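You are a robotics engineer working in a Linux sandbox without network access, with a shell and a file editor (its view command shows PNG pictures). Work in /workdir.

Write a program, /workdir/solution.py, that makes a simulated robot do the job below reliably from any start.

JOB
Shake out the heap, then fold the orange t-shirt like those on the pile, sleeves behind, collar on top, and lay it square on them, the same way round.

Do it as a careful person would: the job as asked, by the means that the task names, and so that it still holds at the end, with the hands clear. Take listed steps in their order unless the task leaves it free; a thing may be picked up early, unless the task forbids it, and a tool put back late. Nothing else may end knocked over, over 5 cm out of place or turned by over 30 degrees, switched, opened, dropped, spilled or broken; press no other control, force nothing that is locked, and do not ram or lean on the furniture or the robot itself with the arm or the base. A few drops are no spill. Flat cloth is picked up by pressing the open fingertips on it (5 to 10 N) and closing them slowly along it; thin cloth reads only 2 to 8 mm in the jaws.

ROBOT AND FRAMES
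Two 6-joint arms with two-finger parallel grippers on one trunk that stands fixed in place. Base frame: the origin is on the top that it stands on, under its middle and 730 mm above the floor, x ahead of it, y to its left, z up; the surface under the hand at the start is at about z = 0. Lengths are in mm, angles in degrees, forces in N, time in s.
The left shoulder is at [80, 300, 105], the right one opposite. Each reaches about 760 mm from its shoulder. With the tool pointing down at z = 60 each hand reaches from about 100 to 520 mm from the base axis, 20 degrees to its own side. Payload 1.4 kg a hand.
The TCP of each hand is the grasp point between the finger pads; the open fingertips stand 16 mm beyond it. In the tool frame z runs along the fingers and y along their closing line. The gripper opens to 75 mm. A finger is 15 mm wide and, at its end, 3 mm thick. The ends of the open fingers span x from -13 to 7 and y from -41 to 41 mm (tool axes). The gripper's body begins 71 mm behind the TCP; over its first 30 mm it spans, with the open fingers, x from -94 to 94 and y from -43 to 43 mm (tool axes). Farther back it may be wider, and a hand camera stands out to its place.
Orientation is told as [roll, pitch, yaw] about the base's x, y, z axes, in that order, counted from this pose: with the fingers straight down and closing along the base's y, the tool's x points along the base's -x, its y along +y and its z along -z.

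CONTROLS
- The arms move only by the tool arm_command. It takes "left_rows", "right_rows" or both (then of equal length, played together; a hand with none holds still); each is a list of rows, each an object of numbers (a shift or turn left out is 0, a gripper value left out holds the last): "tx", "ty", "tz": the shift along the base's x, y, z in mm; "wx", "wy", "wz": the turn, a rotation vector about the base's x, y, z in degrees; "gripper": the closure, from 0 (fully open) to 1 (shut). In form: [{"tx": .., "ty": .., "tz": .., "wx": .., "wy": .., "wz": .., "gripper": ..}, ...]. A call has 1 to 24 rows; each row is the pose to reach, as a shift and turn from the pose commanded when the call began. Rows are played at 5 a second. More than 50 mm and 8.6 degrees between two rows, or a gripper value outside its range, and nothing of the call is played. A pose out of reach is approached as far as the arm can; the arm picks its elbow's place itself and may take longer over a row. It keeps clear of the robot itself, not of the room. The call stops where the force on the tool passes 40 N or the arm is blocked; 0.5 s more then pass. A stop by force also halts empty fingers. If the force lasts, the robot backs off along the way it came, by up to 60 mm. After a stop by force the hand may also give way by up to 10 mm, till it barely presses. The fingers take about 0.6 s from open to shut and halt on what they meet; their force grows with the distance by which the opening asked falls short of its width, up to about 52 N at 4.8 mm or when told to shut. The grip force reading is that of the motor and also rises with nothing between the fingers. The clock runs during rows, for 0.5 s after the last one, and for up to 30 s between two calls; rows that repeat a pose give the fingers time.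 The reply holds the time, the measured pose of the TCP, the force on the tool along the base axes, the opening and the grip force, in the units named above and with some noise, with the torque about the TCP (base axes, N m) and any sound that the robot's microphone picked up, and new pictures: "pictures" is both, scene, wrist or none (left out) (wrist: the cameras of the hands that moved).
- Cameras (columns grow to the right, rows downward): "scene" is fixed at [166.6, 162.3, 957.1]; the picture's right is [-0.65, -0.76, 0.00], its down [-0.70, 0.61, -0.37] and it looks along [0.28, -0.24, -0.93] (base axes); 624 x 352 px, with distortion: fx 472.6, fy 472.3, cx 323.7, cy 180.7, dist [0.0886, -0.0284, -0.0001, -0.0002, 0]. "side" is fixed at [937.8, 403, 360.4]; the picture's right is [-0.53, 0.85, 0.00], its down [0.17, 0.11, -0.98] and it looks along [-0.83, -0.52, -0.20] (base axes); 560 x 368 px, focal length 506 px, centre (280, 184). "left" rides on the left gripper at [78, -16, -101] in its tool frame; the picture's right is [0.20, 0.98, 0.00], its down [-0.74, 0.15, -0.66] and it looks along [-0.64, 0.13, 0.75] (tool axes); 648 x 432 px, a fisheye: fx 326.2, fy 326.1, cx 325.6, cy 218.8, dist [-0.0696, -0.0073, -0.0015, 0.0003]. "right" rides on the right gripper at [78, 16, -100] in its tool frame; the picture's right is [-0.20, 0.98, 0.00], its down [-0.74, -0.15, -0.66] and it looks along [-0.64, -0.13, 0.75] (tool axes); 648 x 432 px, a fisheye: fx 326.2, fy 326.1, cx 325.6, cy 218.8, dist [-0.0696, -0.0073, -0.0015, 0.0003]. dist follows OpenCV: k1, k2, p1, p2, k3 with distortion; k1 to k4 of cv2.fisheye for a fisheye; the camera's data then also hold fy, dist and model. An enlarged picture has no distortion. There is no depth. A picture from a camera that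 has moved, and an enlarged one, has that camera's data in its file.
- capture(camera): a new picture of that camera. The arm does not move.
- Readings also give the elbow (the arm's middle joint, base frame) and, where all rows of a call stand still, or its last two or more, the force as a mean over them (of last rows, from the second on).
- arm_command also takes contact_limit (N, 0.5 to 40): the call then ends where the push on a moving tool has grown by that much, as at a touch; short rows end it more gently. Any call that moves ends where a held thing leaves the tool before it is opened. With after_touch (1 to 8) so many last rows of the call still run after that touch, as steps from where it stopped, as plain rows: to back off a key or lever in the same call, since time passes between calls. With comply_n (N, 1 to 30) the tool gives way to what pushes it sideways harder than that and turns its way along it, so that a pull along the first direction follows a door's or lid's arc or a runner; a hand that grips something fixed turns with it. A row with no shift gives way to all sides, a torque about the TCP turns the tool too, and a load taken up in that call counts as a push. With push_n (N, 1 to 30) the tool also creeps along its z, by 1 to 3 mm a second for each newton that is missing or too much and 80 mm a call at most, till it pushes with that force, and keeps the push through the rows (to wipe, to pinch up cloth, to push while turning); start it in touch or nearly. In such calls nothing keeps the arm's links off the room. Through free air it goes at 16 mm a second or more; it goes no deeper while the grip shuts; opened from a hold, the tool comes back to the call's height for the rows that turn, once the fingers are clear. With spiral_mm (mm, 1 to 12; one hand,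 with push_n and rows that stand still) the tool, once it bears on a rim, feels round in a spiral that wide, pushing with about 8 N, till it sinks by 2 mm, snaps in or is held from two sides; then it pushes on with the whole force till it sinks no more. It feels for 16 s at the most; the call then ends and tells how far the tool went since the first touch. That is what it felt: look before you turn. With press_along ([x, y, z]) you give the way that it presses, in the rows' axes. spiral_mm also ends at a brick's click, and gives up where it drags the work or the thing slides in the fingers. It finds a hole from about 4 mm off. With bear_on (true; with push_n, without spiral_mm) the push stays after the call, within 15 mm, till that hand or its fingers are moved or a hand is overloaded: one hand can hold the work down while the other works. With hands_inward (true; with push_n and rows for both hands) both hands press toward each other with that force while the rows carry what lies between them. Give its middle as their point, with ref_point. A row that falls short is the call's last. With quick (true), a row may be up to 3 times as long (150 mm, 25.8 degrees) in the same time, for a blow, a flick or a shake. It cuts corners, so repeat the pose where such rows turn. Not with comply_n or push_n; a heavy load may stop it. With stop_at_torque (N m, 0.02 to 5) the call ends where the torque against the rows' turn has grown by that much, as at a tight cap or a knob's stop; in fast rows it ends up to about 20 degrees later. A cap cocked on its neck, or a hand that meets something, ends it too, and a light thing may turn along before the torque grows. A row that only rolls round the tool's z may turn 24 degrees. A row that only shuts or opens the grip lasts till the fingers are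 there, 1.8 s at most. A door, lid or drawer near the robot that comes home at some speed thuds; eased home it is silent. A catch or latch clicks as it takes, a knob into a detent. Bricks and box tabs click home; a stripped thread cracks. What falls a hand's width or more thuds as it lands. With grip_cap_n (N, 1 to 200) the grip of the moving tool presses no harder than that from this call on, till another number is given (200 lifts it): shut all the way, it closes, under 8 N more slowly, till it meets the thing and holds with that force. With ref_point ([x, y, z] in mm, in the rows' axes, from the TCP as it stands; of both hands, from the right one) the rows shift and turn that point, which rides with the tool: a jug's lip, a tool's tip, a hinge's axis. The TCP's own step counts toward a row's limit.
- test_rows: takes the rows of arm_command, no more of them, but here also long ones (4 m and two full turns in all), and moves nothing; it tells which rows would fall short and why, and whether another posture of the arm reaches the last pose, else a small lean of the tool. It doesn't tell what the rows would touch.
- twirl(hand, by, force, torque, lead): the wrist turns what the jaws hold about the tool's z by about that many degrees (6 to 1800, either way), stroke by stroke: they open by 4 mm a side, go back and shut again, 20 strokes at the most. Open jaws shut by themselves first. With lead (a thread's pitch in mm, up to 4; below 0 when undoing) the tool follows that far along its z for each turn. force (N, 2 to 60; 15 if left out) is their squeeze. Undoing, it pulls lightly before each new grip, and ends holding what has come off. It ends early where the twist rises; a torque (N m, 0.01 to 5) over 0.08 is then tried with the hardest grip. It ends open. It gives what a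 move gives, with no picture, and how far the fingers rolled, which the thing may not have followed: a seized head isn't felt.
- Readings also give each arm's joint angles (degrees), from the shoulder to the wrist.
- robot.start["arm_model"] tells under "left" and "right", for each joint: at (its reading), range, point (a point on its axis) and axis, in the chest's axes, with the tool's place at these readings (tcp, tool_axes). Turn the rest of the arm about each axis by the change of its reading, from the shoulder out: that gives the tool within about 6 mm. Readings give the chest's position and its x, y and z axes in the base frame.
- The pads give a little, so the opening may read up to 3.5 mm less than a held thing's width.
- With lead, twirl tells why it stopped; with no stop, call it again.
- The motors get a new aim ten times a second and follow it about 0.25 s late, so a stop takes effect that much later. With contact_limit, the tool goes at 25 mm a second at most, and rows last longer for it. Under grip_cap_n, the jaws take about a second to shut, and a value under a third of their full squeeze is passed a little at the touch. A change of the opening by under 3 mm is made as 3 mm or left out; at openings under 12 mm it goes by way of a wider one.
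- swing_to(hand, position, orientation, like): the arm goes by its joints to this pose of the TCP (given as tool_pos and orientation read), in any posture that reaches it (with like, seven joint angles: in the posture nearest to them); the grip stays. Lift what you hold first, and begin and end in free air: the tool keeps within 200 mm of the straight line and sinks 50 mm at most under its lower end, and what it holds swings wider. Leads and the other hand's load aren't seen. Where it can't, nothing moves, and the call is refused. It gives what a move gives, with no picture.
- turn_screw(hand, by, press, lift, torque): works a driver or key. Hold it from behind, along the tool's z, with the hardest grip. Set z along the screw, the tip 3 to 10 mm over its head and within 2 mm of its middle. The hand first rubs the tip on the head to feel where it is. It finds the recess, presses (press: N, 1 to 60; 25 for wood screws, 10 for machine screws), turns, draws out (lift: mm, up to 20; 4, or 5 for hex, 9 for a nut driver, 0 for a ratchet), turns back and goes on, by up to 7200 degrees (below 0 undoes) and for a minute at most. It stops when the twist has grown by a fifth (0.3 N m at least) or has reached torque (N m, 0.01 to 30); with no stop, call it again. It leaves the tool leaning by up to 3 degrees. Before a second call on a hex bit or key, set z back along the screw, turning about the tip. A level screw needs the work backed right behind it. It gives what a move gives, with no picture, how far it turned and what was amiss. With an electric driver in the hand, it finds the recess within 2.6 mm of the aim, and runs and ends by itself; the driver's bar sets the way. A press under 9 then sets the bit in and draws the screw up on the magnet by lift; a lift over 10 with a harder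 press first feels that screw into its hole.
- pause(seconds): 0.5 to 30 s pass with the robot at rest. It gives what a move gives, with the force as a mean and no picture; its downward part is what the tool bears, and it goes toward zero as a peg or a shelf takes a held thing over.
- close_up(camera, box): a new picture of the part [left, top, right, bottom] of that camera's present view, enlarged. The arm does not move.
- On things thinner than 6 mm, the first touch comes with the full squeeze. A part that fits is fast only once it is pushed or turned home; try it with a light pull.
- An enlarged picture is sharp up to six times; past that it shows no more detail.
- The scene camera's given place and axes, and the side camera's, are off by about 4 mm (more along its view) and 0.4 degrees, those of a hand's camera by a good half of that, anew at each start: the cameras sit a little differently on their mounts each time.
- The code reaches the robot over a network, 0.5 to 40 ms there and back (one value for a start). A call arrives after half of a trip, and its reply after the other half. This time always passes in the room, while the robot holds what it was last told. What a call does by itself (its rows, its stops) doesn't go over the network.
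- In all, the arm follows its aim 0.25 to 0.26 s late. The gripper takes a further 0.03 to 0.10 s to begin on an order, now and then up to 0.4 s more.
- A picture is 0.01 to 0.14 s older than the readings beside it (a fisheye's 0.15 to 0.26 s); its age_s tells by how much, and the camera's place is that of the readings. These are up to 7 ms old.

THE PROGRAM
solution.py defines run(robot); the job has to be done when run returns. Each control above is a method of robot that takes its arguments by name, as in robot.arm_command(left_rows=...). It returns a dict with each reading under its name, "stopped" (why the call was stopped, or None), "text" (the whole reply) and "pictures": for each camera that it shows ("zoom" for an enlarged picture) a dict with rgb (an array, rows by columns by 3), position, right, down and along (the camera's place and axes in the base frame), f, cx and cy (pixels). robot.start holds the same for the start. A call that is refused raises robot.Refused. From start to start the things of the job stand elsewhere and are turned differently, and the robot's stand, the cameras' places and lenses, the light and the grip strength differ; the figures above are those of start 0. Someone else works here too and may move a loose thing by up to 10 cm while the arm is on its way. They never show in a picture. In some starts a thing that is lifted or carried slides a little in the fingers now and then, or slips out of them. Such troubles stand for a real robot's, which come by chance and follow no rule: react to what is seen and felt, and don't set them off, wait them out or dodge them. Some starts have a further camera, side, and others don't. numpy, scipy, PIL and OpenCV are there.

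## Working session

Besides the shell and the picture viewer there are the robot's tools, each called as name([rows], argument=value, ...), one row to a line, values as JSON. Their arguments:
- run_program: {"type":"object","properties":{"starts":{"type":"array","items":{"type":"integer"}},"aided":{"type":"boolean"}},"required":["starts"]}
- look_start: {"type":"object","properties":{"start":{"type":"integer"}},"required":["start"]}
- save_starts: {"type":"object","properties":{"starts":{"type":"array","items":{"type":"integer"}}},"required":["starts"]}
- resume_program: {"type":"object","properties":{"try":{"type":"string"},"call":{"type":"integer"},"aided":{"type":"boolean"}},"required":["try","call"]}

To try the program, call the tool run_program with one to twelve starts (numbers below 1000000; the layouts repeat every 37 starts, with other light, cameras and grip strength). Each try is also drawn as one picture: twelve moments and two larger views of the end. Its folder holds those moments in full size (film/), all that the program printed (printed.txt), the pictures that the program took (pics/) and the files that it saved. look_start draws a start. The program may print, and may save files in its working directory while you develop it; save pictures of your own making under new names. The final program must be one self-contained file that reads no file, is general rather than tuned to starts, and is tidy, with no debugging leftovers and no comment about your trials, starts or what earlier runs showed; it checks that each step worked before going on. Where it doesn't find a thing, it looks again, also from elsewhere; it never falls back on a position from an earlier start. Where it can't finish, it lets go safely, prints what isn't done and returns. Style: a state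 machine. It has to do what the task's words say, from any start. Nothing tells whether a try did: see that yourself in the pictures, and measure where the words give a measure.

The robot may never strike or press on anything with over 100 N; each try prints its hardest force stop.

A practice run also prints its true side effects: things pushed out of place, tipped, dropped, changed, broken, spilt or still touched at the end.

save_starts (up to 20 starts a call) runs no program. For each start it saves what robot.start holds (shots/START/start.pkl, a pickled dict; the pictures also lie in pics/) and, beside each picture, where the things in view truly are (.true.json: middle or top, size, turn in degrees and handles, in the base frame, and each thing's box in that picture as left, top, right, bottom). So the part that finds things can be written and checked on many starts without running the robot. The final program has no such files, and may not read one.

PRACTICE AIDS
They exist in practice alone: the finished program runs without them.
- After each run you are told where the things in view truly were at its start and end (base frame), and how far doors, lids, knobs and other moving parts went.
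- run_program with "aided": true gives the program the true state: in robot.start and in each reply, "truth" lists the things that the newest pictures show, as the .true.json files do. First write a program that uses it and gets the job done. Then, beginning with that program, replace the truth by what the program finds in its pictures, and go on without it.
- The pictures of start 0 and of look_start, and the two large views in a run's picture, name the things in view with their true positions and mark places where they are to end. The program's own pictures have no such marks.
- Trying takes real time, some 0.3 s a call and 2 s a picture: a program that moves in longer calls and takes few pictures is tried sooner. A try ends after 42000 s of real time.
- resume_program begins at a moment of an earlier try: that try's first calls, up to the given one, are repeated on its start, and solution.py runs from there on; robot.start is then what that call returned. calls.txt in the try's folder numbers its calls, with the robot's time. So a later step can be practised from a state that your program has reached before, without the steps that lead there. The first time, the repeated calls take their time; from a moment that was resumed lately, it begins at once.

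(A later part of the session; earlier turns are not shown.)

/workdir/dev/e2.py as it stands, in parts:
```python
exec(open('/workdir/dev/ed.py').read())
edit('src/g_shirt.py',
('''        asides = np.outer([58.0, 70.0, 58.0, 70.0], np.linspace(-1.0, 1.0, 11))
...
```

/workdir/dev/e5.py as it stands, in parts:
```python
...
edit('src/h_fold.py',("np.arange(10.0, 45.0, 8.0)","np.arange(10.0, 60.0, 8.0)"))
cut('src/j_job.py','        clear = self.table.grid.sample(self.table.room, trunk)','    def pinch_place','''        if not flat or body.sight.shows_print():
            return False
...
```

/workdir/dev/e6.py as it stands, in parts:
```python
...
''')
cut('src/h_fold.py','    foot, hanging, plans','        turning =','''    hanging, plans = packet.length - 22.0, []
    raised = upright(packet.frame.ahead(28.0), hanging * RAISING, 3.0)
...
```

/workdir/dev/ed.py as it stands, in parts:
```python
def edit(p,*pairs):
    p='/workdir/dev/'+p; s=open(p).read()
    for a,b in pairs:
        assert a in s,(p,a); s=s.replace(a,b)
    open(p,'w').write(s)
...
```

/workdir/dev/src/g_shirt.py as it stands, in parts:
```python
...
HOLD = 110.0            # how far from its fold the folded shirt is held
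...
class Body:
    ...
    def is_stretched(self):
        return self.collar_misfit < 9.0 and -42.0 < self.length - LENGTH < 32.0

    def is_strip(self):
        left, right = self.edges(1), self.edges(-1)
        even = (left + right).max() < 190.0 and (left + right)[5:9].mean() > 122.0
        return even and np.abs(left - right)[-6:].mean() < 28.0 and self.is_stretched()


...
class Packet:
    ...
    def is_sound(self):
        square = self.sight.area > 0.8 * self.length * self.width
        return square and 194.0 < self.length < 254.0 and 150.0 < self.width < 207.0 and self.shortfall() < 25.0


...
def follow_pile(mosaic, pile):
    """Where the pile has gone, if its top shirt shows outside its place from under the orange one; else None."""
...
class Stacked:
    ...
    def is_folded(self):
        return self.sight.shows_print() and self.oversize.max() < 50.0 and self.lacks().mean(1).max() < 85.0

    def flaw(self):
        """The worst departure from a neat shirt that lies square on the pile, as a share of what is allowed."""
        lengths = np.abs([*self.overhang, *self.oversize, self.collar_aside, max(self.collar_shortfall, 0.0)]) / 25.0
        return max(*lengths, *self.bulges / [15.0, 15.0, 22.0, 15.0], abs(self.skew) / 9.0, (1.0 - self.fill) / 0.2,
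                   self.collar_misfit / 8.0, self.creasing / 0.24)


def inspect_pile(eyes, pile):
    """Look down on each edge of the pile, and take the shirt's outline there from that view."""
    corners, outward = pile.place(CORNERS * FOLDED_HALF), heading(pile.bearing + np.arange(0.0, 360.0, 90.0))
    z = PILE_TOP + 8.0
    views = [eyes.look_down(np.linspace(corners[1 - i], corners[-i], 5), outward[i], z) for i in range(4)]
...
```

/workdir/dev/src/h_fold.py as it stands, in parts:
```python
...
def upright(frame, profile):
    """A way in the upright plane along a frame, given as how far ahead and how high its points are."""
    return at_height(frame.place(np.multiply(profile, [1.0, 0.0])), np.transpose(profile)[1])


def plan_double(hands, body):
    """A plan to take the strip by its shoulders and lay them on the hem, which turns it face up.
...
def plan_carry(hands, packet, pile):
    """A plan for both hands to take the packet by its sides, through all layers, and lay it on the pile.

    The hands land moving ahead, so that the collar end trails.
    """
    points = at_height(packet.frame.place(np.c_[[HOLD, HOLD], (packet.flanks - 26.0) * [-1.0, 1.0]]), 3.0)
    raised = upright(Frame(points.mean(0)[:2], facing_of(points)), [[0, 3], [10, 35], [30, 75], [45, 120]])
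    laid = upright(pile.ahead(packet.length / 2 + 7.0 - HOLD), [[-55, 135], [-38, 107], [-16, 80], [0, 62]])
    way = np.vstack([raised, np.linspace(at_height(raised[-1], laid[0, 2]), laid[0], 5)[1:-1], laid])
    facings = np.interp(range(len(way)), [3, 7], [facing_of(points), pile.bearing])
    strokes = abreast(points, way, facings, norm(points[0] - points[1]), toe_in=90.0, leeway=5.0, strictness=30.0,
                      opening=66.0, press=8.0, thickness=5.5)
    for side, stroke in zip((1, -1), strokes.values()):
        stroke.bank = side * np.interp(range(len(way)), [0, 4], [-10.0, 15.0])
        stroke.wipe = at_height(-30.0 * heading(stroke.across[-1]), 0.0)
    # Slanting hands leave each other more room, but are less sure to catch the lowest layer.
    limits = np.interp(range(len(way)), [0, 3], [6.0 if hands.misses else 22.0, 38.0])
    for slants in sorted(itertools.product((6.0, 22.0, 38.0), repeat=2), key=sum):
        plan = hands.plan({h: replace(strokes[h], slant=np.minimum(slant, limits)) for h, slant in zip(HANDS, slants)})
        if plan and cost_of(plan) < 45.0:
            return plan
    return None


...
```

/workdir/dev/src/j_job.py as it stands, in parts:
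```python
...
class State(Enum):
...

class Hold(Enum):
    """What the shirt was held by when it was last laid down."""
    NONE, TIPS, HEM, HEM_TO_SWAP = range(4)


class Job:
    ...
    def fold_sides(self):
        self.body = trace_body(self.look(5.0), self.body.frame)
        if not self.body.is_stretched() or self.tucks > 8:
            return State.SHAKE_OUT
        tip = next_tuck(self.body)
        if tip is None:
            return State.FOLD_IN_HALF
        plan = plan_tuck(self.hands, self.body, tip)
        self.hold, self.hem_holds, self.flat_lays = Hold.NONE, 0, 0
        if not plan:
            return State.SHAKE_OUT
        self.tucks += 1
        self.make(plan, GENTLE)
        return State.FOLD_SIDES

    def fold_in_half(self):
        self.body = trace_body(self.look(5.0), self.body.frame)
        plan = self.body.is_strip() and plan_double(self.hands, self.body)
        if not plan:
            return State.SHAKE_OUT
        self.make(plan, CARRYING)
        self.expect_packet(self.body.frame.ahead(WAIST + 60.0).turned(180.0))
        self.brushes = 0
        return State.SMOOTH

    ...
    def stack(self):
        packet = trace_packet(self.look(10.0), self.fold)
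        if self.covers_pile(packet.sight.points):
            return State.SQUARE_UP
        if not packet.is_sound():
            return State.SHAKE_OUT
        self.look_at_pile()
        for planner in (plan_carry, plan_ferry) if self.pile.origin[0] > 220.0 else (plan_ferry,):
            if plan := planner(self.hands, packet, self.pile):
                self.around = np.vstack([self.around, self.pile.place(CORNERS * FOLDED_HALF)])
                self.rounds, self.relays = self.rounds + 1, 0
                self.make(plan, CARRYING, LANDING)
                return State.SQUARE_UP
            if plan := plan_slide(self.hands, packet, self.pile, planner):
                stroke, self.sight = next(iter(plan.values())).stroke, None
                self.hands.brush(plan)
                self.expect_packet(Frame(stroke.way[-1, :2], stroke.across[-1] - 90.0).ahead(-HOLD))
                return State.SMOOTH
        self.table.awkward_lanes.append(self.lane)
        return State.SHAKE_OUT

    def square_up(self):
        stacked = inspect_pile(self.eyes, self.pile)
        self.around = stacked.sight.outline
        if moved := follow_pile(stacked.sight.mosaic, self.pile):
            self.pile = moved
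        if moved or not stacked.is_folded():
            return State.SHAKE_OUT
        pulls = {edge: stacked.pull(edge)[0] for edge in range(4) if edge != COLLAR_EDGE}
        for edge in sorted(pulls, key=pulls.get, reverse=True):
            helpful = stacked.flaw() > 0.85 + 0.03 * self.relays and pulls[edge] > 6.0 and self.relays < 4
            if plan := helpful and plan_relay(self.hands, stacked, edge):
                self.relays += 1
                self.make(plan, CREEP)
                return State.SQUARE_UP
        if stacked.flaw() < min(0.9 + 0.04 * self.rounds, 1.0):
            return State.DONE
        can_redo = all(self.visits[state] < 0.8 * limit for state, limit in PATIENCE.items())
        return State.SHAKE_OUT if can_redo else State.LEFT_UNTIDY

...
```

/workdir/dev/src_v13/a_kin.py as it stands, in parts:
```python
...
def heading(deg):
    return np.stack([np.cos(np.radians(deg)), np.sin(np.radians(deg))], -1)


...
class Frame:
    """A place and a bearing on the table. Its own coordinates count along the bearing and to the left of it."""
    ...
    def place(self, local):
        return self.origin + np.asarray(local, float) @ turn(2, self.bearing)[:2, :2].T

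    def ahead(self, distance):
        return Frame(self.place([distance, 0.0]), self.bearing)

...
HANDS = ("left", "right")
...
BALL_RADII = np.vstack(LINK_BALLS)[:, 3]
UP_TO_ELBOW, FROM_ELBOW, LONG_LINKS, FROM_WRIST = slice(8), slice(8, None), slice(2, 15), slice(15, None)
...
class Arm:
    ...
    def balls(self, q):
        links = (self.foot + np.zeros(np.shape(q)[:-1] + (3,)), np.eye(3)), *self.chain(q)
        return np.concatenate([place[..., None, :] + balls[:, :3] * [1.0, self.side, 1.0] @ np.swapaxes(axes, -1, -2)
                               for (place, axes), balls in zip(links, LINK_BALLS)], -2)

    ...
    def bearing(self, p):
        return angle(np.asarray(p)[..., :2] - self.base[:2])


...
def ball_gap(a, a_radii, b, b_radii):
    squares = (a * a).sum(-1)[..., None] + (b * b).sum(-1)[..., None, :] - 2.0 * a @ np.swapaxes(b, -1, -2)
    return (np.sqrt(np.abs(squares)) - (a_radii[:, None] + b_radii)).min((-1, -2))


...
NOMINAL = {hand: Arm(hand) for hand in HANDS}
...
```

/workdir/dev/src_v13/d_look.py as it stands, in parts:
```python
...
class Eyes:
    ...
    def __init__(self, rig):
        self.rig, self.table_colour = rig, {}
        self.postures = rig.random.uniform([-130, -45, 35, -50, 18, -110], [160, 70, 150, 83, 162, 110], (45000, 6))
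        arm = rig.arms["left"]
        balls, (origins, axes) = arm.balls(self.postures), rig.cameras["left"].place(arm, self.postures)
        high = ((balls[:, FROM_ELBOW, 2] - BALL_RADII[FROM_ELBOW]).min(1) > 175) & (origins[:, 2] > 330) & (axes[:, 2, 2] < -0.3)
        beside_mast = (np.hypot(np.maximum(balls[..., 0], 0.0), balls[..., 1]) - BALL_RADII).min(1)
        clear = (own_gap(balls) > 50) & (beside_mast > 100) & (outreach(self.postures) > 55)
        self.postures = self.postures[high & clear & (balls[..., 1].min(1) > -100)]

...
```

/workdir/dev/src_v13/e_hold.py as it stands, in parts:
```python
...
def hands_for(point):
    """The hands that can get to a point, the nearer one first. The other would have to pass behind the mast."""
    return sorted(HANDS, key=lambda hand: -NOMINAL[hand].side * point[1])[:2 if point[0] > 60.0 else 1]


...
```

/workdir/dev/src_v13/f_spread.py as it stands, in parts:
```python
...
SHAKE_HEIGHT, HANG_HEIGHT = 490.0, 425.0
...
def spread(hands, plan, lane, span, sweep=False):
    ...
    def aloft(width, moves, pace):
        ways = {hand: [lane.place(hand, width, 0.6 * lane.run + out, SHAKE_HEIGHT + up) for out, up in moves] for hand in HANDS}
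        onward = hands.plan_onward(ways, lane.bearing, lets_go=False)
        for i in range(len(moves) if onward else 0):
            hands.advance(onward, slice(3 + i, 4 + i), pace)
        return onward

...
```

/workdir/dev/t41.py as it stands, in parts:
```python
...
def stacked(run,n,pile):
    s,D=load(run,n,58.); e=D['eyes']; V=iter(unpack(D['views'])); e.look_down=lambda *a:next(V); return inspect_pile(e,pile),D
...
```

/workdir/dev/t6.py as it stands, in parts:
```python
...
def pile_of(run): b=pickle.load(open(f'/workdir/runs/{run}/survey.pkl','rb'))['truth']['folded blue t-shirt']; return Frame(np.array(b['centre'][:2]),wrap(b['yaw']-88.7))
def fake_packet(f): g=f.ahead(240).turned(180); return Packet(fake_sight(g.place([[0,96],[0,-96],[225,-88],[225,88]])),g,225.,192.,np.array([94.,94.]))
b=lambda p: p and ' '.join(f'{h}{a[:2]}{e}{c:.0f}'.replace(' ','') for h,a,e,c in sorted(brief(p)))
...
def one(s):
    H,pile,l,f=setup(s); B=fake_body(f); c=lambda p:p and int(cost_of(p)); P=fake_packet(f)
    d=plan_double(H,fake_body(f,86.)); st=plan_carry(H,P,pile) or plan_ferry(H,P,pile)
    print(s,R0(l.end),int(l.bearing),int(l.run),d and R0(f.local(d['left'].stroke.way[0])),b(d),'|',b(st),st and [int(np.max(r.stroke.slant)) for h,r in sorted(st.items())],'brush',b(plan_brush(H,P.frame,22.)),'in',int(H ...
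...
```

```bash
cd /workdir/dev; python3 - <<'E'
import glob,re,collections
c=collections.defaultdict(list)
for d in sorted(glob.glob('/workdir/runs/0[6-9]*')):
    m=re.search(r'(\d+)_start(\d+)',d)
    if len(glob.glob(f'/workdir/runs/{m[1]}_*'))>4: c[int(m[2])%37].append(m[1])
print({k:' '.join(c[k]) for k in range(37)})
E
sed -i 's/g,225.,192.,np.array(\[94.,94.\]))/g,225.,180.,np.array([88.,88.]))/; s/fake_body(f,86.)/fake_body(f,78.)/' t6.py; time python3 t6.py | sort -n | cut -c1-200
```

```text
{0: '075 095', 1: '075 089', 2: '066 075', 3: '066 075', 4: '066 089 095', 5: '075', 6: '066 089 095', 7: '066 075 089 095', 8: '', 9: '075 095', 10: '066 075 089 095', 11: '', 12: '', 13: '', 14: '', 15: '075', 16: '', 17: '066 089 095', 18: '066 075 089', 19: '', 20: '089', 21: '', 22: '066 095', 23: '', 24: '', 25: '066 089 095', 26: '075', 27: '', 28: '', 29: '', 30: '066 089 095', 31: '', 32: '066 089 095', 33: '075 089 095', 34: '', 35: '', 36: ''}
0 [240, -320] 24 450 [400, 64] l(0,-40)(0,-30,-15)9 r(-30,20)(-30,0,0)5 | l(0,0)(0,0,-15)11 r(0,-20)(0,-20,0)2 [22, 6] brush r(0,-10)(0,0,0)1 in 31 cl 35
1 [220, -290] 18 450 [399, 64] l(15,-40)(15,-20,-30)10 r(-15,20)(-15,20,0)4 | l(0,-20)(0,-20,0)2 r(0,-20)(0,-20,0)2 [22, 6] brush r(0,0)(15,0,15)3 in 15 cl 29
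2 [210, -250] 12 450 [398, 64] l(15,-40)(15,-20,-15)7 r(-15,10)(-15,0,-15)3 | l(0,-20)(0,-20,-15)13 r(0,-20)(0,-20,0)2 [6, 6] brush r(0,0)(0,0,-15)2 in 15 cl 22
3 [260, -320] 30 449 [400, 64] l(0,-40)(0,-30,-30)10 r(-30,30)(-30,0,0)6 | l(0,-20)(0,-20,-15)13 r(0,-20)(0,-20,15)6 [22, 6] brush r(0,-10)(0,-10,0)1 in 51 cl 55
4 [200, 250] -18 450 [385, 64] l(15,10)(15,10,15)4 r(-45,-40)(-45,-10,15)9 | l(0,-10)(0,-40,0)9 [0] brush l(0,0)(15,0,15)3 in 21 cl -5
5 [240, -280] 24 450 [400, 64] l(15,-40)(15,-20,-15)8 r(-30,20)(-30,0,-15)5 | l(0,0)(0,0,0)0 r(0,-30)(0,-30,15)8 [22, 6] brush r(0,-10)(0,0,15)1 in 33 cl 26
6 [250, -280] 30 450 [400, 64] l(0,-30)(0,-30,-15)8 r(-30,20)(-30,0,0)5 | r(0,0)(0,-40,0)10 [0] brush r(0,-10)(0,0,0)1 in 105 cl 30
7 [190, -260] 12 450 [356, 64] l(15,-40)(15,-20,-15)7 r(-15,10)(-15,10,-15)2 | l(0,-30)(0,-30,-15)16 r(0,-10)(0,-10,0)0 [6, 6] brush r(0,0)(-15,0,-15)3 in -27 cl 15
8 [210, -290] 18 450 [399, 64] l(0,-40)(0,-30,-15)8 r(-15,10)(-15,10,-15)3 | l(0,0)(0,0,0)0 r(0,-10)(0,-10,0)0 [22, 6] brush r(0,0)(-30,0,-15)4 in 9 cl 21
9 [170, -20] -18 448 [399, 64] l(30,-40)(30,-20,0)8 r(-30,0)(-30,0,30)6 | l(0,-10)(0,-10,0)0 r(0,-20)(0,-20,15)6 [6, 6] brush r(0,0)(0,0,0)0 in 27 cl 40
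10 [280, -390] 36 444 [401, 64] l(15,-40)(15,-30,-45)13 r(-30,30)(-30,0,0)6 | None None brush r(0,0)(0,0,0)0 in 3 cl 26
11 [190, -260] 12 450 [370, 64] l(0,-40)(0,-20,-15)7 r(-15,10)(-15,10,-15)3 | l(0,-20)(0,-20,-15)13 r(0,-10)(0,-10,0)0 [6, 6] brush r(0,0)(-15,0,-15)3 in -3 cl 9
12 [210, -230] 12 450 [398, 64] l(15,-40)(15,-20,-15)7 r(-15,10)(-15,0,-15)3 | l(0,-40)(0,-30,0)9 r(0,-20)(0,-20,0)2 [6, 6] brush r(0,0)(0,0,0)1 in 21 cl 44
13 [250, -280] 30 450 [400, 64] l(0,-30)(0,-30,-15)7 r(-30,30)(-30,10,0)5 | l(0,0)(0,-10,-15)20 r(0,-20)(0,-20,15)6 [6, 6] brush r(0,0)(0,0,15)1 in 61 cl 48
14 [220, -290] 18 450 [399, 64] l(15,-40)(15,-20,-15)10 r(-15,20)(-15,10,0)3 | l(0,-10)(0,-10,0)0 r(0,-20)(0,-20,0)2 [22, 6] brush r(0,0)(15,0,15)2 in 27 cl 26
15 [190, -220] 12 450 [384, 64] l(0,-40)(0,-30,0)8 r(-15,10)(-15,0,-15)4 | l(0,-30)(0,-30,0)8 r(0,-10)(0,-20,0)3 [6, 6] brush r(0,0)(0,0,0)1 in -3 cl 21
16 [190, -230] 12 450 [384, 64] l(0,-40)(0,-20,-15)7 r(0,10)(0,10,-15)4 | l(0,-30)(0,-30,0)8 r(0,0)(0,0,15)4 [6, 6] brush r(0,0)(0,0,-15)1 in -3 cl 21
17 [230, -230] 24 450 [400, 64] l(0,-30)(0,-20,-15)5 r(-15,20)(-15,10,-15)4 | r(0,-20)(0,-40,0)8 [0] brush r(0,0)(0,0,-15)1 in 127 cl 51
18 [180, -200] 12 450 [356, 64] l(15,-30)(15,-10,-15)4 r(-15,10)(-15,0,-15)2 | l(0,-20)(0,-20,0)3 r(0,0)(0,0,15)4 [6, 6] brush r(0,0)(0,0,0)0 in -27 cl 15
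19 [250, -260] 30 449 [400, 64] l(0,-30)(0,-30,-15)6 r(-45,-30)(-45,-10,15)8 | l(0,0)(0,0,-15)12 r(0,-20)(0,-20,15)6 [6, 6] brush r(0,0)(0,0,15)2 in 45 cl 46
20 [200, -250] 12 450 [384, 64] l(0,-40)(0,-20,-15)7 r(-15,10)(-15,10,-15)3 | l(0,-40)(0,-30,0)11 r(0,-10)(0,-10,0)0 [6, 6] brush r(0,0)(-15,0,0)2 in 3 cl 21
21 [260, -310] 30 447 [400, 64] l(0,-40)(0,-30,-15)9 r(-30,30)(-30,0,0)6 | l(0,0)(0,0,-15)11 r(0,-30)(0,-30,0)4 [22, 6] brush r(0,-10)(0,0,0)0 in 45 cl 41
22 [210, -320] 18 450 [385, 64] l(30,-40)(30,-10,-30)11 r(-15,10)(-15,10,-15)4 | l(0,-30)(0,-30,0)8 r(0,-10)(0,-10,15)4 [22, 6] brush r(0,0)(15,0,0)2 in -3 cl -30
23 [200, -260] 12 450 [370, 64] l(0,-40)(0,-30,-15)8 r(0,10)(0,10,-15)3 | l(0,-30)(0,-30,-15)15 r(0,-10)(0,-10,0)0 [6, 6] brush r(0,0)(-15,0,0)2 in -3 cl 9
24 [230, -270] 24 450 [400, 64] l(0,-40)(0,-30,-15)8 r(-30,-30)(-30,-10,15)8 | l(0,0)(0,0,-15)19 r(0,-30)(0,-30,15)8 [6, 6] brush r(0,-10)(0,0,15)2 in 33 cl 47
25 [220, 240] -36 450 [400, 64] l(15,20)(15,10,0)3 r(0,-20)(0,-20,15)4 | l(0,-10)(0,-30,0)25 [0] brush l(0,0)(-15,0,-15)2 in 13 cl 40
26 [200, -260] 18 450 [385, 64] l(0,-40)(0,-20,-30)8 r(-15,0)(-15,0,-15)3 | l(0,-30)(0,-30,-15)16 r(0,-10)(0,-20,0)3 [6, 6] brush r(0,0)(-15,0,-15)2 in -3 cl 33
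27 [220, -250] 24 450 [400, 64] l(15,-30)(15,-10,-15)5 r(-15,20)(-15,0,-15)4 | l(0,0)(0,0,-15)11 r(0,-10)(0,-10,15)4 [6, 6] brush r(0,0)(-15,0,-15)2 in 27 cl 44
28 [200, -250] 18 450 [399, 64] l(0,-30)(0,-20,-15)6 r(-15,10)(-15,10,-15)3 | l(0,0)(0,0,-15)12 r(0,-10)(0,-10,15)4 [6, 6] brush r(0,0)(-15,0,-15)2 in 15 cl 39
29 [220, -220] 24 450 [400, 64] l(0,-30)(0,-20,-15)5 r(-15,10)(-15,10,-15)3 | l(0,0)(0,0,-15)11 r(0,-30)(0,-30,15)8 [6, 6] brush r(0,0)(0,0,-15)1 in 69 cl 51
30 [230, 230] -42 450 [401, 64] l(30,20)(30,0,15)4 r(0,-20)(0,-20,15)4 | l(0,-10)(0,-40,0)24 [0] brush r(0,0)(0,10,0)1 in 22 cl 43
31 [230, -240] 24 450 [400, 64] l(15,-30)(15,-10,-15)5 r(-15,20)(-15,0,-15)4 | l(0,0)(0,0,-15)12 r(0,-20)(0,-20,15)6 [6, 6] brush r(0,0)(-15,0,0)2 in 33 cl 26
32 [170, 20] 18 448 [399, 64] l(30,-10)(30,-10,-30)5 r(-15,-40)(-15,-20,0)8 | None None brush l(0,0)(0,0,0)0 in 13 cl 3
33 [270, -330] 30 439 [400, 64] l(0,-40)(0,-40,-15)10 r(-45,-40)(-45,-10,0)8 | l(0,-10)(0,-10,-15)12 r(0,-30)(0,-30,0)4 [22, 6] brush r(0,-10)(0,-10,0)1 in 63 cl 40
34 [230, -290] 30 450 [400, 64] l(0,-30)(0,-20,-30)8 r(-30,20)(-30,-10,-15)5 | l(0,-10)(0,-10,0)0 r(0,-30)(0,-30,0)4 [22, 6] brush r(0,0)(0,0,15)1 in 15 cl 9
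35 [190, -250] 12 450 [370, 64] l(0,-40)(0,-30,-15)8 r(-15,10)(-15,10,-15)3 | l(0,-30)(0,-30,0)13 r(0,0)(0,0,0)0 [6, 6] brush r(0,0)(0,10,-15)3 in -15 cl 35
36 [260, -300] 30 446 [400, 64] l(15,-40)(15,-20,-30)10 r(-30,20)(-30,0,0)4 | l(0,0)(0,0,-15)11 r(0,-30)(0,-30,0)4 [22, 6] brush r(0,0)(0,0,0)0 in 33 cl 45
real	1m41.516s
user	3m5.638s
sys	0m3.184s
```

```bash
cd /workdir/dev; cat src/a_kin.py src/b_cam.py; awk 'length>120{print FILENAME": "FNR": "length}' src/*.py; cat tfake.py; python3 -m pyflakes --version
```

```text
"""Shake out a heaped t-shirt, fold it like those on the pile and lay it on them."""
import copy
import itertools
import re
from contextlib import suppress
from dataclasses import dataclass, replace
from enum import Enum

import cv2
import numpy as np
from scipy import ndimage
from scipy.spatial.transform import Rotation

# Lengths are in mm and angles in degrees throughout.

# ---------------------------------------------------------------- geometry

UP = np.array([0.0, 0.0, 1.0])


def norm(v):
    return np.linalg.norm(v, axis=-1)


def unit(v):
    return v / (norm(v)[..., None] + 1e-9)


def heading(deg):
    return np.stack([np.cos(np.radians(deg)), np.sin(np.radians(deg))], -1)


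def angle(v):
    return np.degrees(np.arctan2(v[..., 1], v[..., 0]))


def wrap(deg, period=360.0):
    return (deg + period / 2) % period - period / 2


def left_of(v):
    return np.stack([-v[..., 1], v[..., 0]], -1)


def at_height(xy, z):
    xy = np.asarray(xy, float)[..., :2]
    return np.concatenate([xy, np.broadcast_to(np.asarray(z, float)[..., None], xy[..., :1].shape)], -1)


def turn(axis, deg):
    """Rotation matrices about the x (0), y (1) or z (2) axis."""
    a = np.radians(deg)
    i, j = (axis + 1) % 3, (axis + 2) % 3
    m = np.zeros(np.shape(a) + (3, 3))
    m[..., axis, axis] = 1.0
    m[..., i, i] = m[..., j, j] = np.cos(a)
    m[..., j, i], m[..., i, j] = np.sin(a), -np.sin(a)
    return m


@dataclass
class Frame:
    """A place and a bearing on the table. Its own coordinates count along the bearing and to the left of it."""
    origin: np.ndarray
    bearing: float

    def place(self, local):
        return self.origin + np.asarray(local, float) @ turn(2, self.bearing)[:2, :2].T

    def ahead(self, distance):
        return Frame(self.place([distance, 0.0]), self.bearing)

    def turned(self, deg):
        return Frame(self.origin, self.bearing + deg)

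    def local(self, xy):
        return (np.asarray(xy)[..., :2] - self.origin) @ turn(2, self.bearing)[:2, :2]


# ---------------------------------------------------------------- arm model

HANDS = ("left", "right")
OTHER = {"left": "right", "right": "left"}
FINGERS_DOWN = np.diag([-1.0, 1.0, -1.0])
UPPER_ARM, FOREARM, WRIST, ELBOW_SET = 264.0, 252.3, 74.0, 13.77
TOOL = np.array([44.0, 0.0, 166.3])
JOINT_LOW = np.array([-144.0, -60.0, 30.0, -84.0, 12.0, -114.0])
JOINT_HIGH = np.array([168.0, 108.0, 148.0, 85.0, 168.0, 114.0])
STIFFNESS = np.array([80.0, 80.0, 80.0, 35.0, 18.0, 18.0]) * 1000.0  # N mm for each radian
MID_RANGE = np.array([0.0, 25.0, 75.0, 80.0, 90.0, 0.0])
# The arm as balls (x, y, z, radius) on its foot, upper arm, forearm, wrist and gripper.
LINK_BALLS = [np.array(balls, float) for balls in (
    [[0, 74, -66, 36], [0, -74, -66, 36], [0, 0, -32, 52]],
    [[-12, 0, 0, 55], [-4, 0, 42, 46], [0, 0, 100, 38], [0, 0, 155, 40], [0, 0, 210, 40], [0, 0, 264, 48]],
    [[-58, 0, 0, 46], [-46, -37, 29, 54], [-55, 0, 60, 46], [-35, 0, 125, 40], [-15, 0, 195, 46], [0, 0, 252, 49]],
    [[-5, 0, 74, 40], [-74, 0, 76, 34], [-78, 0, 45, 27]],
    [[-44, 0, -125, 36], [-44, 0, -75, 32], [-85, 41, -55, 14], [-85, -41, -55, 14], [0, 44, -53, 12],
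     [0, -44, -53, 12], [42, -12, -119, 14], [87, -20, -107, 18], [-4, 24, 4, 14], [-4, -24, 4, 14]])]
BALL_RADII = np.vstack(LINK_BALLS)[:, 3]
UP_TO_ELBOW, FROM_ELBOW, LONG_LINKS, FROM_WRIST = slice(8), slice(8, None), slice(2, 15), slice(15, None)
WRIST_AND_PALM = slice(14, -2)
MAST_BALLS = at_height(np.full((14, 2), [-12.0, 0.0]), np.arange(20.0, 580.0, 40.0))
MAST_RADII = np.where(MAST_BALLS[:, 2] < 130, 52.0, 32.0)


def link_pitches(q):
    return np.radians(np.cumsum(q[..., 1:4], -1) - [0.0, ELBOW_SET, 0.0])


class Arm:
    """Kinematics of one arm. Joint values are always motor readings; poses are where the tool really is."""

    def __init__(self, hand, errors=None):
        self.side = 1.0 if hand == "left" else -1.0
        self.foot = self.base = np.array([60.0, 300.0 * self.side, 105.0])
        self.offsets, self.sags = np.zeros(6), False
        if errors is not None:
            # The joints' offsets turn the tool everywhere, but hardly shift it in the middle of its range.
            self.errors, middle = errors, self.pose(MID_RANGE)[0]
            self.offsets, shift, self.camera_shift, self.camera_turn = np.split(errors, [6, 9, 12])
            self.base, self.sags = self.foot + shift + middle - self.pose(MID_RANGE)[0], True

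    def deviation(self, q):
        """What the joints stand off their readings: fixed offsets and the sag under the links' weight."""
        d = np.zeros(q.shape) + self.offsets
        if self.sags:
            d[..., 1:4] += np.sin(link_pitches(q)) @ [[0.65, 0.0, 0.0], [0.39, 0.35, 0.0], [0.12, 0.11, 0.3]]
        return d

    def chain(self, q):
        """The place and the axes of the upper arm, the forearm, the wrist and the tool."""
        q = np.asarray(q, float)
        j1, j2, j3, j4, j5, j6 = np.moveaxis(q + self.deviation(q), -1, 0)
        yaw = turn(2, -self.side * j1)
        upper, fore, hand = (yaw @ turn(1, a) for a in (j2, j2 + j3 - ELBOW_SET, j2 + j3 + j4))
        shoulder = self.base + 20.0 * yaw[..., 0]
        elbow = shoulder + UPPER_ARM * upper[..., 2]
        wrist = elbow + FOREARM * fore[..., 2]
        axes = hand @ turn(0, -self.side * (j5 - 90.0)) @ turn(2, -self.side * j6)
        return (shoulder, upper), (elbow, fore), (wrist, hand), (wrist + WRIST * hand[..., 2] + axes @ TOOL, axes)

    def pose(self, q):
        return self.chain(q)[-1]

    def balls(self, q):
        links = (self.foot + np.zeros(np.shape(q)[:-1] + (3,)), np.eye(3)), *self.chain(q)
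        return np.concatenate([place[..., None, :] + balls[:, :3] * [1.0, self.side, 1.0] @ np.swapaxes(axes, -1, -2)
                               for (place, axes), balls in zip(links, LINK_BALLS)], -2)

    def joints(self, p, axes):
        """Readings that put the tool at this pose; NaN where it is out of reach."""
        d = p - axes @ TOOL - self.base
        out = at_height(heading(angle(d)), 0.0)
        x, z = axes[..., 0], axes[..., 2]
        pitch = np.arctan2((z * out).sum(-1), z[..., 2]) % (2 * np.pi)
        r = norm(d[..., :2]) - 20.0 - WRIST * np.sin(pitch)
        h = d[..., 2] - WRIST * np.cos(pitch)
        bend = np.arccos(np.clip((r * r + h * h - UPPER_ARM ** 2 - FOREARM ** 2) / (2 * UPPER_ARM * FOREARM), -1, 1))
        j2 = np.arctan2(r, h) - np.arctan2(FOREARM * np.sin(bend), UPPER_ARM + FOREARM * np.cos(bend))
        j3 = bend + np.radians(ELBOW_SET)
        j5 = np.pi / 2 + self.side * np.arcsin(np.clip(np.cross(out, z)[..., 2], -1, 1))
        unrolled = out * np.cos(pitch)[..., None] - UP * np.sin(pitch)[..., None]
        j6 = -self.side * np.arctan2((np.cross(unrolled, x) * z).sum(-1), (unrolled * x).sum(-1))
        real = np.degrees(np.stack([-self.side * np.radians(angle(d)), j2, j3, pitch - j2 - j3, j5, j6], -1))
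        q = real - self.deviation(real - self.offsets)
        return np.where(((q > JOINT_LOW) & (q < JOINT_HIGH)).all(-1, keepdims=True), q, np.nan)

    def pressing(self, q, newtons):
        """The aim with which the soft joints, held up at q, press the tool down with this force."""
        levers = (self.pose(q + np.degrees(1e-3) * np.eye(6))[0] - self.pose(q)[0])[:, 2] / 1e-3
        return q - np.degrees(newtons * levers / STIFFNESS)

    def bearing(self, p):
        return angle(np.asarray(p)[..., :2] - self.base[:2])


def outreach(q):
    """How far the wrist lies out from the first joint's axis. Close to that axis the arm can't be steered."""
    return 20.0 + np.sin(link_pitches(q)) @ [UPPER_ARM, FOREARM, WRIST]


def own_gap(balls):
    """Least distance of a hand from its own foot and upper arm, and of the arm from the robot's mast."""
    own = ball_gap(balls[..., FROM_WRIST, :], BALL_RADII[FROM_WRIST], balls[..., UP_TO_ELBOW, :], BALL_RADII[UP_TO_ELBOW])
    mast = norm(balls[..., :2] - [-6.0, 0.0]) - BALL_RADII - np.where(balls[..., 2] < 100, 52.0, 30.0)
    return np.minimum(own, mast.min(-1))


def ball_gap(a, a_radii, b, b_radii):
    squares = (a * a).sum(-1)[..., None] + (b * b).sum(-1)[..., None, :] - 2.0 * a @ np.swapaxes(b, -1, -2)
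    return (np.sqrt(np.abs(squares)) - (a_radii[:, None] + b_radii)).min((-1, -2))


def arms_gap(a, b):
    return ball_gap(a, BALL_RADII, b, BALL_RADII)


NOMINAL = {hand: Arm(hand) for hand in HANDS}


def read_pose(reply, hand):
    axes = Rotation.from_euler("xyz", reply[hand + "_orientation"], degrees=True).as_matrix() @ FINGERS_DOWN
    return np.array(reply[hand + "_tool_pos"], float), axes


def read_joints(reply, hand):
    return np.delete(np.array(reply[hand + "_joint angles"], float), 2)


# ---------------------------------------------------------------- hand cameras

class Camera:
    """The fisheye on one hand: its lens, its seat on the tool and the part of the picture that the hand leaves free."""

    def __init__(self, reply, hand):
        picture = reply["pictures"][hand]
        p, axes = read_pose(reply, hand)
        self.seat = axes.T @ (np.asarray(picture["position"]) - p)
        self.axes = Rotation.from_matrix(axes.T @ np.stack([picture[k] for k in ("right", "down", "along")], 1))
        self.focal = np.array([picture["f"], picture["fy"]])
        self.centre = np.array([picture["cx"], picture["cy"]]) - 0.5
        self.lens = np.r_[np.asarray(picture["dist"])[::-1], 1.0]

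    def place(self, arm, q):
        p, axes = arm.pose(q)
        seated = Rotation.from_rotvec(arm.camera_turn, degrees=True) * self.axes
        return p + axes @ (self.seat + arm.camera_shift), axes @ seated.as_matrix()

    def pixels(self, local):
        across = np.hypot(local[..., 0], local[..., 1]) + 1e-6
        theta = np.minimum(np.arctan2(across, local[..., 2]), 1.4)
        scale = theta * np.polyval(self.lens.astype(local.dtype), theta * theta) / across
        return local[..., :2] * scale[..., None] * self.focal.astype(local.dtype) + self.centre.astype(local.dtype)

    def rays(self, pixels):
        flat = (pixels - self.centre) / self.focal
        theta = bent = norm(flat)
        for _ in range(8):
            theta = bent / np.polyval(self.lens, theta * theta)
        return at_height(unit(flat) * np.sin(theta)[..., None], np.cos(theta))

    def margin(self, pixels):
        """How many pixels inside the picture and clear of the shut fingers these lie."""
        u, v = np.abs(pixels[..., 0] - self.centre[0]), pixels[..., 1]
        return np.minimum.reduce([v - 2, 318 - np.hypot(u, v - self.centre[1]), 0.62 * (150 + 1.25 * u - v), 320 - v])


@dataclass
class View:
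    """One picture of a hand camera and the joints of both arms when it was taken."""
    hand: str
    rgb: np.ndarray
    joints: dict


def hidden(origin, points, balls, radii):
    """Whether one of the balls is in the way from origin (..., 3) to each of the points (n, 3)."""
    sights, centres = unit(points - origin[..., None, :]), balls - origin[..., None, :]
    grazing = np.sqrt(np.maximum(norm(centres) ** 2 - radii ** 2, 0.0))
    return (sights @ np.swapaxes(centres, -1, -2) > grazing[..., None, :]).any(-1)


def sighting(rig, hand, joints, points):
    """For a hand's camera: its place, the pixels of these points, and how many pixels clear each one is."""
    camera, arm = rig.cameras[hand], rig.arms[hand]
    origin, axes = camera.place(arm, joints[hand])
    pixels = camera.pixels(((points - origin[..., None, :]) @ axes).astype(np.float32))
    others = np.vstack([rig.arms[OTHER[hand]].balls(joints[OTHER[hand]])[2:], MAST_BALLS])
    blocked = hidden(origin, points, arm.balls(joints[hand])[..., LONG_LINKS, :], BALL_RADII[LONG_LINKS] + 4)
    blocked |= hidden(origin, points, others, np.r_[np.maximum(BALL_RADII[2:] + 4, 28), MAST_RADII])
    return origin, pixels, np.where(blocked, -1.0, camera.margin(pixels))


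class Grid:
    """A patch of a level plane as a picture whose columns run along x and whose rows run along y."""

    def __init__(self, points, border, step):
        points = np.reshape(points, (-1, 2))
        self.low, self.step = points.min(0) - border, step
        ticks = [np.arange(low, high + step / 2, step) for low, high in zip(self.low, points.max(0) + border)]
        self.points = np.stack(np.meshgrid(*ticks), -1)
        self.shape, self.spots = self.points.shape[:2], self.points.reshape(-1, 2)

    def cells(self, xy):
        return (np.asarray(xy)[..., :2] - self.low) / self.step

    def sample(self, image, xy):
        cells = np.clip(np.rint(np.nan_to_num(self.cells(xy))), 0, np.array(self.shape[::-1]) - 1).astype(int)
        return image[cells[..., 1], cells[..., 0]]

    def fill(self, polygon):
        corners = np.rint(8 * self.cells(polygon)).astype(np.int32)
        return cv2.fillPoly(np.zeros(self.shape, np.uint8), [corners], 1, shift=3) > 0

    def hull(self, points):
        return self.fill(cv2.convexHull(np.float32(points))[:, 0])

    def outline(self, mask):
        """The border of the largest blob, or None."""
        borders = cv2.findContours(mask.astype(np.uint8), cv2.RETR_EXTERNAL, cv2.CHAIN_APPROX_NONE)[0]
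        return max(borders, key=cv2.contourArea)[:, 0] * self.step + self.low if borders else None

    def picture(self, rig, view, z):
        """A view laid on this patch at height z, and its pixels to the mm (zero where it shows nothing)."""
        points = at_height(self.spots, z)
        origin, pixels, margin = sighting(rig, view.hand, view.joints, points)
        detail = rig.cameras[view.hand].focal[0] * (origin[2] - z) / norm(points - origin) ** 2
        rgb = cv2.remap(view.rgb, pixels.reshape(*self.shape, 2), None, cv2.INTER_LINEAR)
        return rgb.astype(np.float32), np.where(margin > 0, detail, 0.0).reshape(self.shape)


# ---------------------------------------------------------------- self-calibration

# Expected size of: six joint offsets, the shift of the arm's foot, the camera's shift and its turn.
ERROR_SIZES = np.array([0.5, 0.4, 0.5, 2.5, 2.0, 3.0, 1.2, 1.2, 1.2, 1.6, 1.6, 1.6, 0.25, 0.25, 0.25])
# The marks are the ends of the dark plates on which the arms stand, each with the way it points along y.
MARKS = [(np.array([60.0, foot + 75.0 * way]), way) for foot in (300.0, -300.0) for way in (1, -1)]
PLATE_Z = 2.0


def find_marks(rig, view, reach):
    """The marks that show within reach of where they are expected, each with the pixel that shows it."""
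    for mark, way in MARKS:
        grid, core = Grid(mark, 48.0 + reach, 1.0), Grid(mark, np.array([48.0, 40.0]), 1.0)
        if sighting(rig, view.hand, view.joints, at_height([mark], PLATE_Z))[2][0] < 5:
            continue
        across, along = np.moveaxis(core.points - mark, -1, 0)
        pattern = cv2.GaussianBlur(((np.abs(across) > 36) | (way * along > 25)).astype(np.float32), (0, 0), 1.5)
        rgb, detail = grid.picture(rig, view, PLATE_Z)
        used = (way * along > -15).astype(np.float32)
        scores = np.nan_to_num(cv2.matchTemplate(rgb[..., 1], pattern, cv2.TM_CCOEFF_NORMED, mask=used), posinf=0.0)
        _, score, _, corner = cv2.minMaxLoc(scores)
        seen = grid.low + corner + mark - core.low
        if score > 0.8 and grid.sample(detail, seen) > 0.15:
            yield at_height(mark, PLATE_Z), sighting(rig, view.hand, view.joints, at_height([seen], PLATE_Z))[1][0]


def calibrate(rig, hand, views):
    """Fit an arm's errors to where its camera sees the marks; gives the number of sightings that agree."""
    camera, x, agreeing = rig.cameras[hand], np.zeros(len(ERROR_SIZES)), 0
    for reach, tolerances in ((60.0, (30, 15, 8, 5, 3, 3)), (20.0, (3, 2, 2)), (12.0, (2, 2))):
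        found = [(v.joints[hand], *pair) for v in views if v.hand == hand for pair in find_marks(rig, v, reach)]
        if not found:
            return 0
        joints, marks, pixels = map(np.array, zip(*found))

        def misses(scaled):
            origins, axes = camera.place(Arm(hand, scaled * ERROR_SIZES), joints)
            return (camera.pixels(np.einsum("ni,nij->nj", marks - origins, axes)) - pixels).ravel()

        for tolerance in tolerances:
            miss = misses(x)
            slopes = np.stack([(misses(x + 1e-3 * step) - miss) / 1e-3 for step in np.eye(len(x))], 1)
            weighted = slopes.T * np.repeat(1.5 / (1.0 + (norm(miss.reshape(-1, 2)) / tolerance) ** 2), 2)
            x -= np.linalg.solve(weighted @ slopes + np.eye(len(x)), weighted @ miss + x)
        rig.arms[hand] = Arm(hand, x * ERROR_SIZES)
        agreeing = int((norm(misses(x).reshape(-1, 2)) < 2.5).sum())
    return agreeing


src/a_kin.py: 184: 122
src/d_look.py: 78: 129
src/f_spread.py: 118: 128
import sys,os; sys.path.insert(0,'/workdir/dev'); from fake import *
os.chdir('/tmp/w'); exec(compile(open('/workdir/solution.py').read(),'/workdir/solution.py','exec'))
def rect(t): return np.array(t['centre'][:2])+np.array([[1,1],[1,-1],[-1,-1],[-1,1]])*t['size'][:2]/2@turn(2,t['yaw'])[:2,:2].T
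s=int(sys.argv[1]); f=Painter(globals(),s,[]); T={t['name']:t for t in f.start['truth']}; o=T['orange t-shirt']; shirt=np.array(o['corners'])[:,:2]
if len(sys.argv)>2:
    H=np.array([[0,150],[245,145],[225,195],[320,235],[375,150],[400,55],[390,0]],float); shirt=np.vstack([H,H[::-1]*[1,-1]])+[190,-200]
    o.update(own_corners=[[130,-100,0],[130,-400,0],[450,-15,0],[450,-485,0]],neck=[520,-250,0],lies_open=1)
f.polys=[([[-150,420],[650,420],[650,-800],[-150,-800]],(140,168,146)),(rect(T['linen board']),(120,95,70)),(rect(T['small wash basket']),(170,150,100)),(shirt,(170,90,55))]
for k in PATIENCE: PATIENCE[k]=3
run(f); print("".join(l[:200] for l in open("log.txt") if not l.startswith(("  #","LOOK"))))
python3.13: No module named pyflakes
```

```bash
cd /workdir/dev; cat > /tmp/e.py <<'E'
import sys; sys.path.insert(0,'/workdir/dev')
from ed import *
edit('src/a_kin.py',('''    own = ball_gap(balls[..., FROM_WRIST, :], BALL_RADII[FROM_WRIST], balls[..., UP_TO_ELBOW, :], BALL_RADII[UP_TO_ELBOW])
''','''    hand, upper_arm = balls[..., FROM_WRIST, :], balls[..., UP_TO_ELBOW, :]
    own = ball_gap(hand, BALL_RADII[FROM_WRIST], upper_arm, BALL_RADII[UP_TO_ELBOW])
'''))
edit('src/d_look.py',('''        high = ((balls[:, FROM_ELBOW, 2] - BALL_RADII[FROM_ELBOW]).min(1) > 175) & (origins[:, 2] > 330) & (axes[:, 2, 2] < -0.3)
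''','''        high = ((balls[:, FROM_ELBOW, 2] - BALL_RADII[FROM_ELBOW]).min(1) > 175) & (origins[:, 2] > 330)
        looking_down = axes[:, 2, 2] < -0.3
'''),('self.postures[high & clear &','self.postures[high & looking_down & clear &'))
edit('src/f_spread.py',('''        ways = {hand: [lane.place(hand, width, 0.6 * lane.run + out, SHAKE_HEIGHT + up) for out, up in moves] for hand in HANDS}
''','''        outs, heights = np.add(moves, [0.6 * lane.run, SHAKE_HEIGHT]).T
        ways = {hand: lane.place(hand, width, outs, heights) for hand in HANDS}
'''))
edit('src/h_fold.py',('''    The hands land moving ahead, so that the collar end trails.
''','''    The hands land moving ahead, so that the collar end trails. Far out, where the cloth falls short, they aim beyond.
'''),('''    laid = upright(pile.ahead(packet.length / 2 + 7.0 - HOLD), [[-55, 135], [-38, 107], [-16, 80], [0, 62]])
''','''    outward = heading(NOMINAL[hands_for(pile.origin)[-1]].bearing(pile.origin))
    goal = Frame(pile.origin + np.interp(pile.origin[0], [430.0, 510.0], [0.0, 12.0]) * outward, pile.bearing)
    laid = upright(goal.ahead(packet.length / 2 + 7.0 - HOLD), [[-55, 135], [-38, 107], [-16, 80], [0, 62]])
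'''))
edit('src/j_job.py',('''        if not self.body.is_stretched() or self.tucks > 8:
            return State.SHAKE_OUT''','''        if not self.body.is_stretched() or self.tucks > 8:
            return start_over("the sides have not folded in cleanly")'''),
('''        if not plan:
            return State.SHAKE_OUT
        self.tucks += 1''','''        if not plan:
            return start_over("a side is out of reach")
        self.tucks += 1'''),
('''        plan = self.body.is_strip() and plan_double(self.hands, self.body)
        if not plan:
            return State.SHAKE_OUT
''','''        if not self.body.is_strip():
            return start_over("the sides are not folded in evenly")
        plan = plan_double(self.hands, self.body)
        if not plan:
            return start_over("the shoulders are out of reach")
'''),
('''        if not packet.is_sound():
            return State.SHAKE_OUT
''','''        if not packet.is_sound():
            return start_over(f"the folded shirt ({packet.length:.0f} by {packet.width:.0f} mm) is not like the others")
'''),
('''        self.table.awkward_lanes.append(self.lane)
        return State.SHAKE_OUT
''','''        self.table.awkward_lanes.append(self.lane)
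        return start_over("there is no way to the pile from here")
'''),
('''        if moved := follow_pile(stacked.sight.mosaic, self.pile):
            self.pile = moved
        if moved or not stacked.is_folded():
            return State.SHAKE_OUT
''','''        if moved := follow_pile(stacked.sight.mosaic, self.pile):
            self.pile = moved
            return start_over("the pile has moved")
        print(stacked.report())
        if not stacked.is_folded():
            return start_over("the shirt has come undone")
'''),
('''        return State.SHAKE_OUT if can_redo else State.LEFT_UNTIDY''','''        return start_over(State.SQUARE_UP.value) if can_redo else State.LEFT_UNTIDY'''),
('''class Hold(Enum):''','''def start_over(reason):
    print(f"Starting over, because {reason}.")
    return State.SHAKE_OUT


class Hold(Enum):'''))
edit('src/g_shirt.py',('''                   self.collar_misfit / 8.0, self.creasing / 0.24)
''','''                   self.collar_misfit / 8.0, self.creasing / 0.24)

    def report(self):
        edges = ", ".join(f"{overhang:.0f}" for overhang in self.overhang)
        return (f"The shirt's edges lie {edges} mm beyond the pile's and its collar {self.collar_aside:.0f} mm aside; "
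                f"its worst flaw is {self.flaw():.0%} of what is allowed.")
'''))
E
python3 /tmp/e.py; awk 'length>120{print FILENAME": "FNR": "length}' src/*.py; head -c 900 ../runs/095_start255/calls.txt; ls ../runs/095_start255/pics | tail -4; cat $(ls ../runs/095_start255/pics/*left.json | tail -1) | head -c 900; echo; python3 build.py trace,x1; mkdir -p /tmp/w; time python3 tfake.py 0 1 | tail -30; cat t52.py | head -12
```

```text
1 3.1 s arm_command
2 3.1 s capture
3 5.0 s arm_command
4 5.0 s capture
5 6.4 s arm_command
6 6.4 s capture
7 7.7 s arm_command
8 7.7 s capture
9 9.9 s arm_command
10 9.9 s capture
11 11.4 s arm_command
12 11.4 s capture
13 14.2 s arm_command
14 16.1 s arm_command
15 16.1 s capture
16 18.8 s arm_command
17 18.8 s capture
18 20.3 s arm_command
19 20.3 s capture
20 22.1 s arm_command
21 22.1 s capture
22 24.2 s arm_command
23 24.2 s capture
24 25.8 s arm_command
25 25.8 s capture
26 27.9 s arm_command
27 27.9 s capture
28 29.6 s arm_command
29 29.6 s capture
30 31.4 s arm_command
31 31.4 s capture
32 33.7 s arm_command
33 33.7 s capture
34 35.1 s arm_command
35 35.1 s capture
36 38.4 s arm_command
37 39.7 s arm_command
38 39.7 s capture
39 41.6 s arm_command
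40 41.6 s capture
41 43.0 s arm_command
42 43.0 s capture
43 44.3 s arm_command
44 44.3 s capture
45 46.4 s arm_command
46 46.4 s cap290_scene.json
290_scene.png
291_side.json
291_side.png
{"position": [373.1, 61.3, 389.3], "right": [-0.6532, 0.2544, -0.7131], "down": [-0.0673, 0.9186, 0.3894], "along": [0.7541, 0.3024, -0.583], "f": 326.2, "cx": 325.6, "cy": 218.8, "fy": 326.1, "dist": [-0.0696, -0.0073, -0.0015, 0.0003], "model": "fisheye", "age_s": 0.237}
Looking again, because the shirt clings to a finger.
Looking again, because the shirt clings to a finger.
Looking again, because the shirt clings to a finger.
Not done: the shirt's sides are not folded in.
PILE [430, 169] 16.8 ('truth at', [1, 0], 1.2)
STATE survey -> SHAKE_OUT call 80 t 82 real 6 cpu 8.2
BODY [190, -199] 0 len 391 k 2.0 [149, 147, 147, 146, 192, 216, 234] [151, 149, 147, 148, 196, 218, 236]
STATE shake_out -> FOLD_SIDES call 88 t 94 real 9 cpu 2.7
BODY [190, -199] 0 len 391 k 2.0 [149, 147, 147, 146, 192, 216, 234] [151, 149, 147, 148, 196, 218, 236]
PINCH [('r', (-15, 0, 0), (-15, 0, 0), 0.5)] [15]
SETBACK fold_sides the shirt clings to a finger
BODY [190, -199] 0 len 389 k 2.0 [149, 147, 147, 146, 192, 214, 232] [149, 147, 145, 146, 194, 216, 234]
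PINCH [('r', (0, 0, 0), (0, 0, 0), 0.3)] [0]
SETBACK fold_sides the shirt clings to a finger
BODY [190, -199] 0 len 389 k 2.0 [149, 147, 147, 146, 192, 214, 232] [149, 147, 145, 146, 194, 216, 234]
PINCH [('r', (0, 0, 0), (0, 0, 0), 0.3)] [0]
SETBACK fold_sides the shirt clings to a finger

exec(open('/workdir/dev/ld.py').read())
C={189:((-118,261,92.7),(365,174,160.7)),191:((121,-529,172.7),(410,-189,212.5)),202:((197,-555,178.8),(426,-139,205.1)),210:((-153,180,147.8),(360,144,142.6)),215:((-173,157,139.4),(387,76,134.8)),217:((-64,479,57.8),(400,130,210.))}
F=lambda t:Frame(np.array(t[:2],float),t[2])
if __name__=='__main__':
  for s,(pl,pk) in C.items():
    H=hands_of(f'089_start{s}'); pile,f=F(pl),F(pk); hand='left' if pl[1]>0 else 'right'; arm=H.rig.arms[hand]; print(s,hand,'j4 off %.1f'%arm.offsets[3])
    def ok(frame,z,roll):   # lean>0: toward the fold
        out=[]
        for tw in (0,180):
            L=np.arange(-100,101,10.); axes=turn(2,frame.bearing)@turn(0,roll)@turn(1,-L)@turn(2,tw)@FINGERS_DOWN; q=arm.joints(at_height(frame.origin,z)-axes@FINGERTIP,axes); g=~np.isnan(q[:,0]); g[g]=H.leeway(arm,arm.balls(q[g]))>0
            out.append(''.join('#' if x else '|' if l==0 else '.' for x,l in zip(g,L)))
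        return ' '.join(out)
real	0m13.808s
user	0m16.126s
sys	0m0.400s
```

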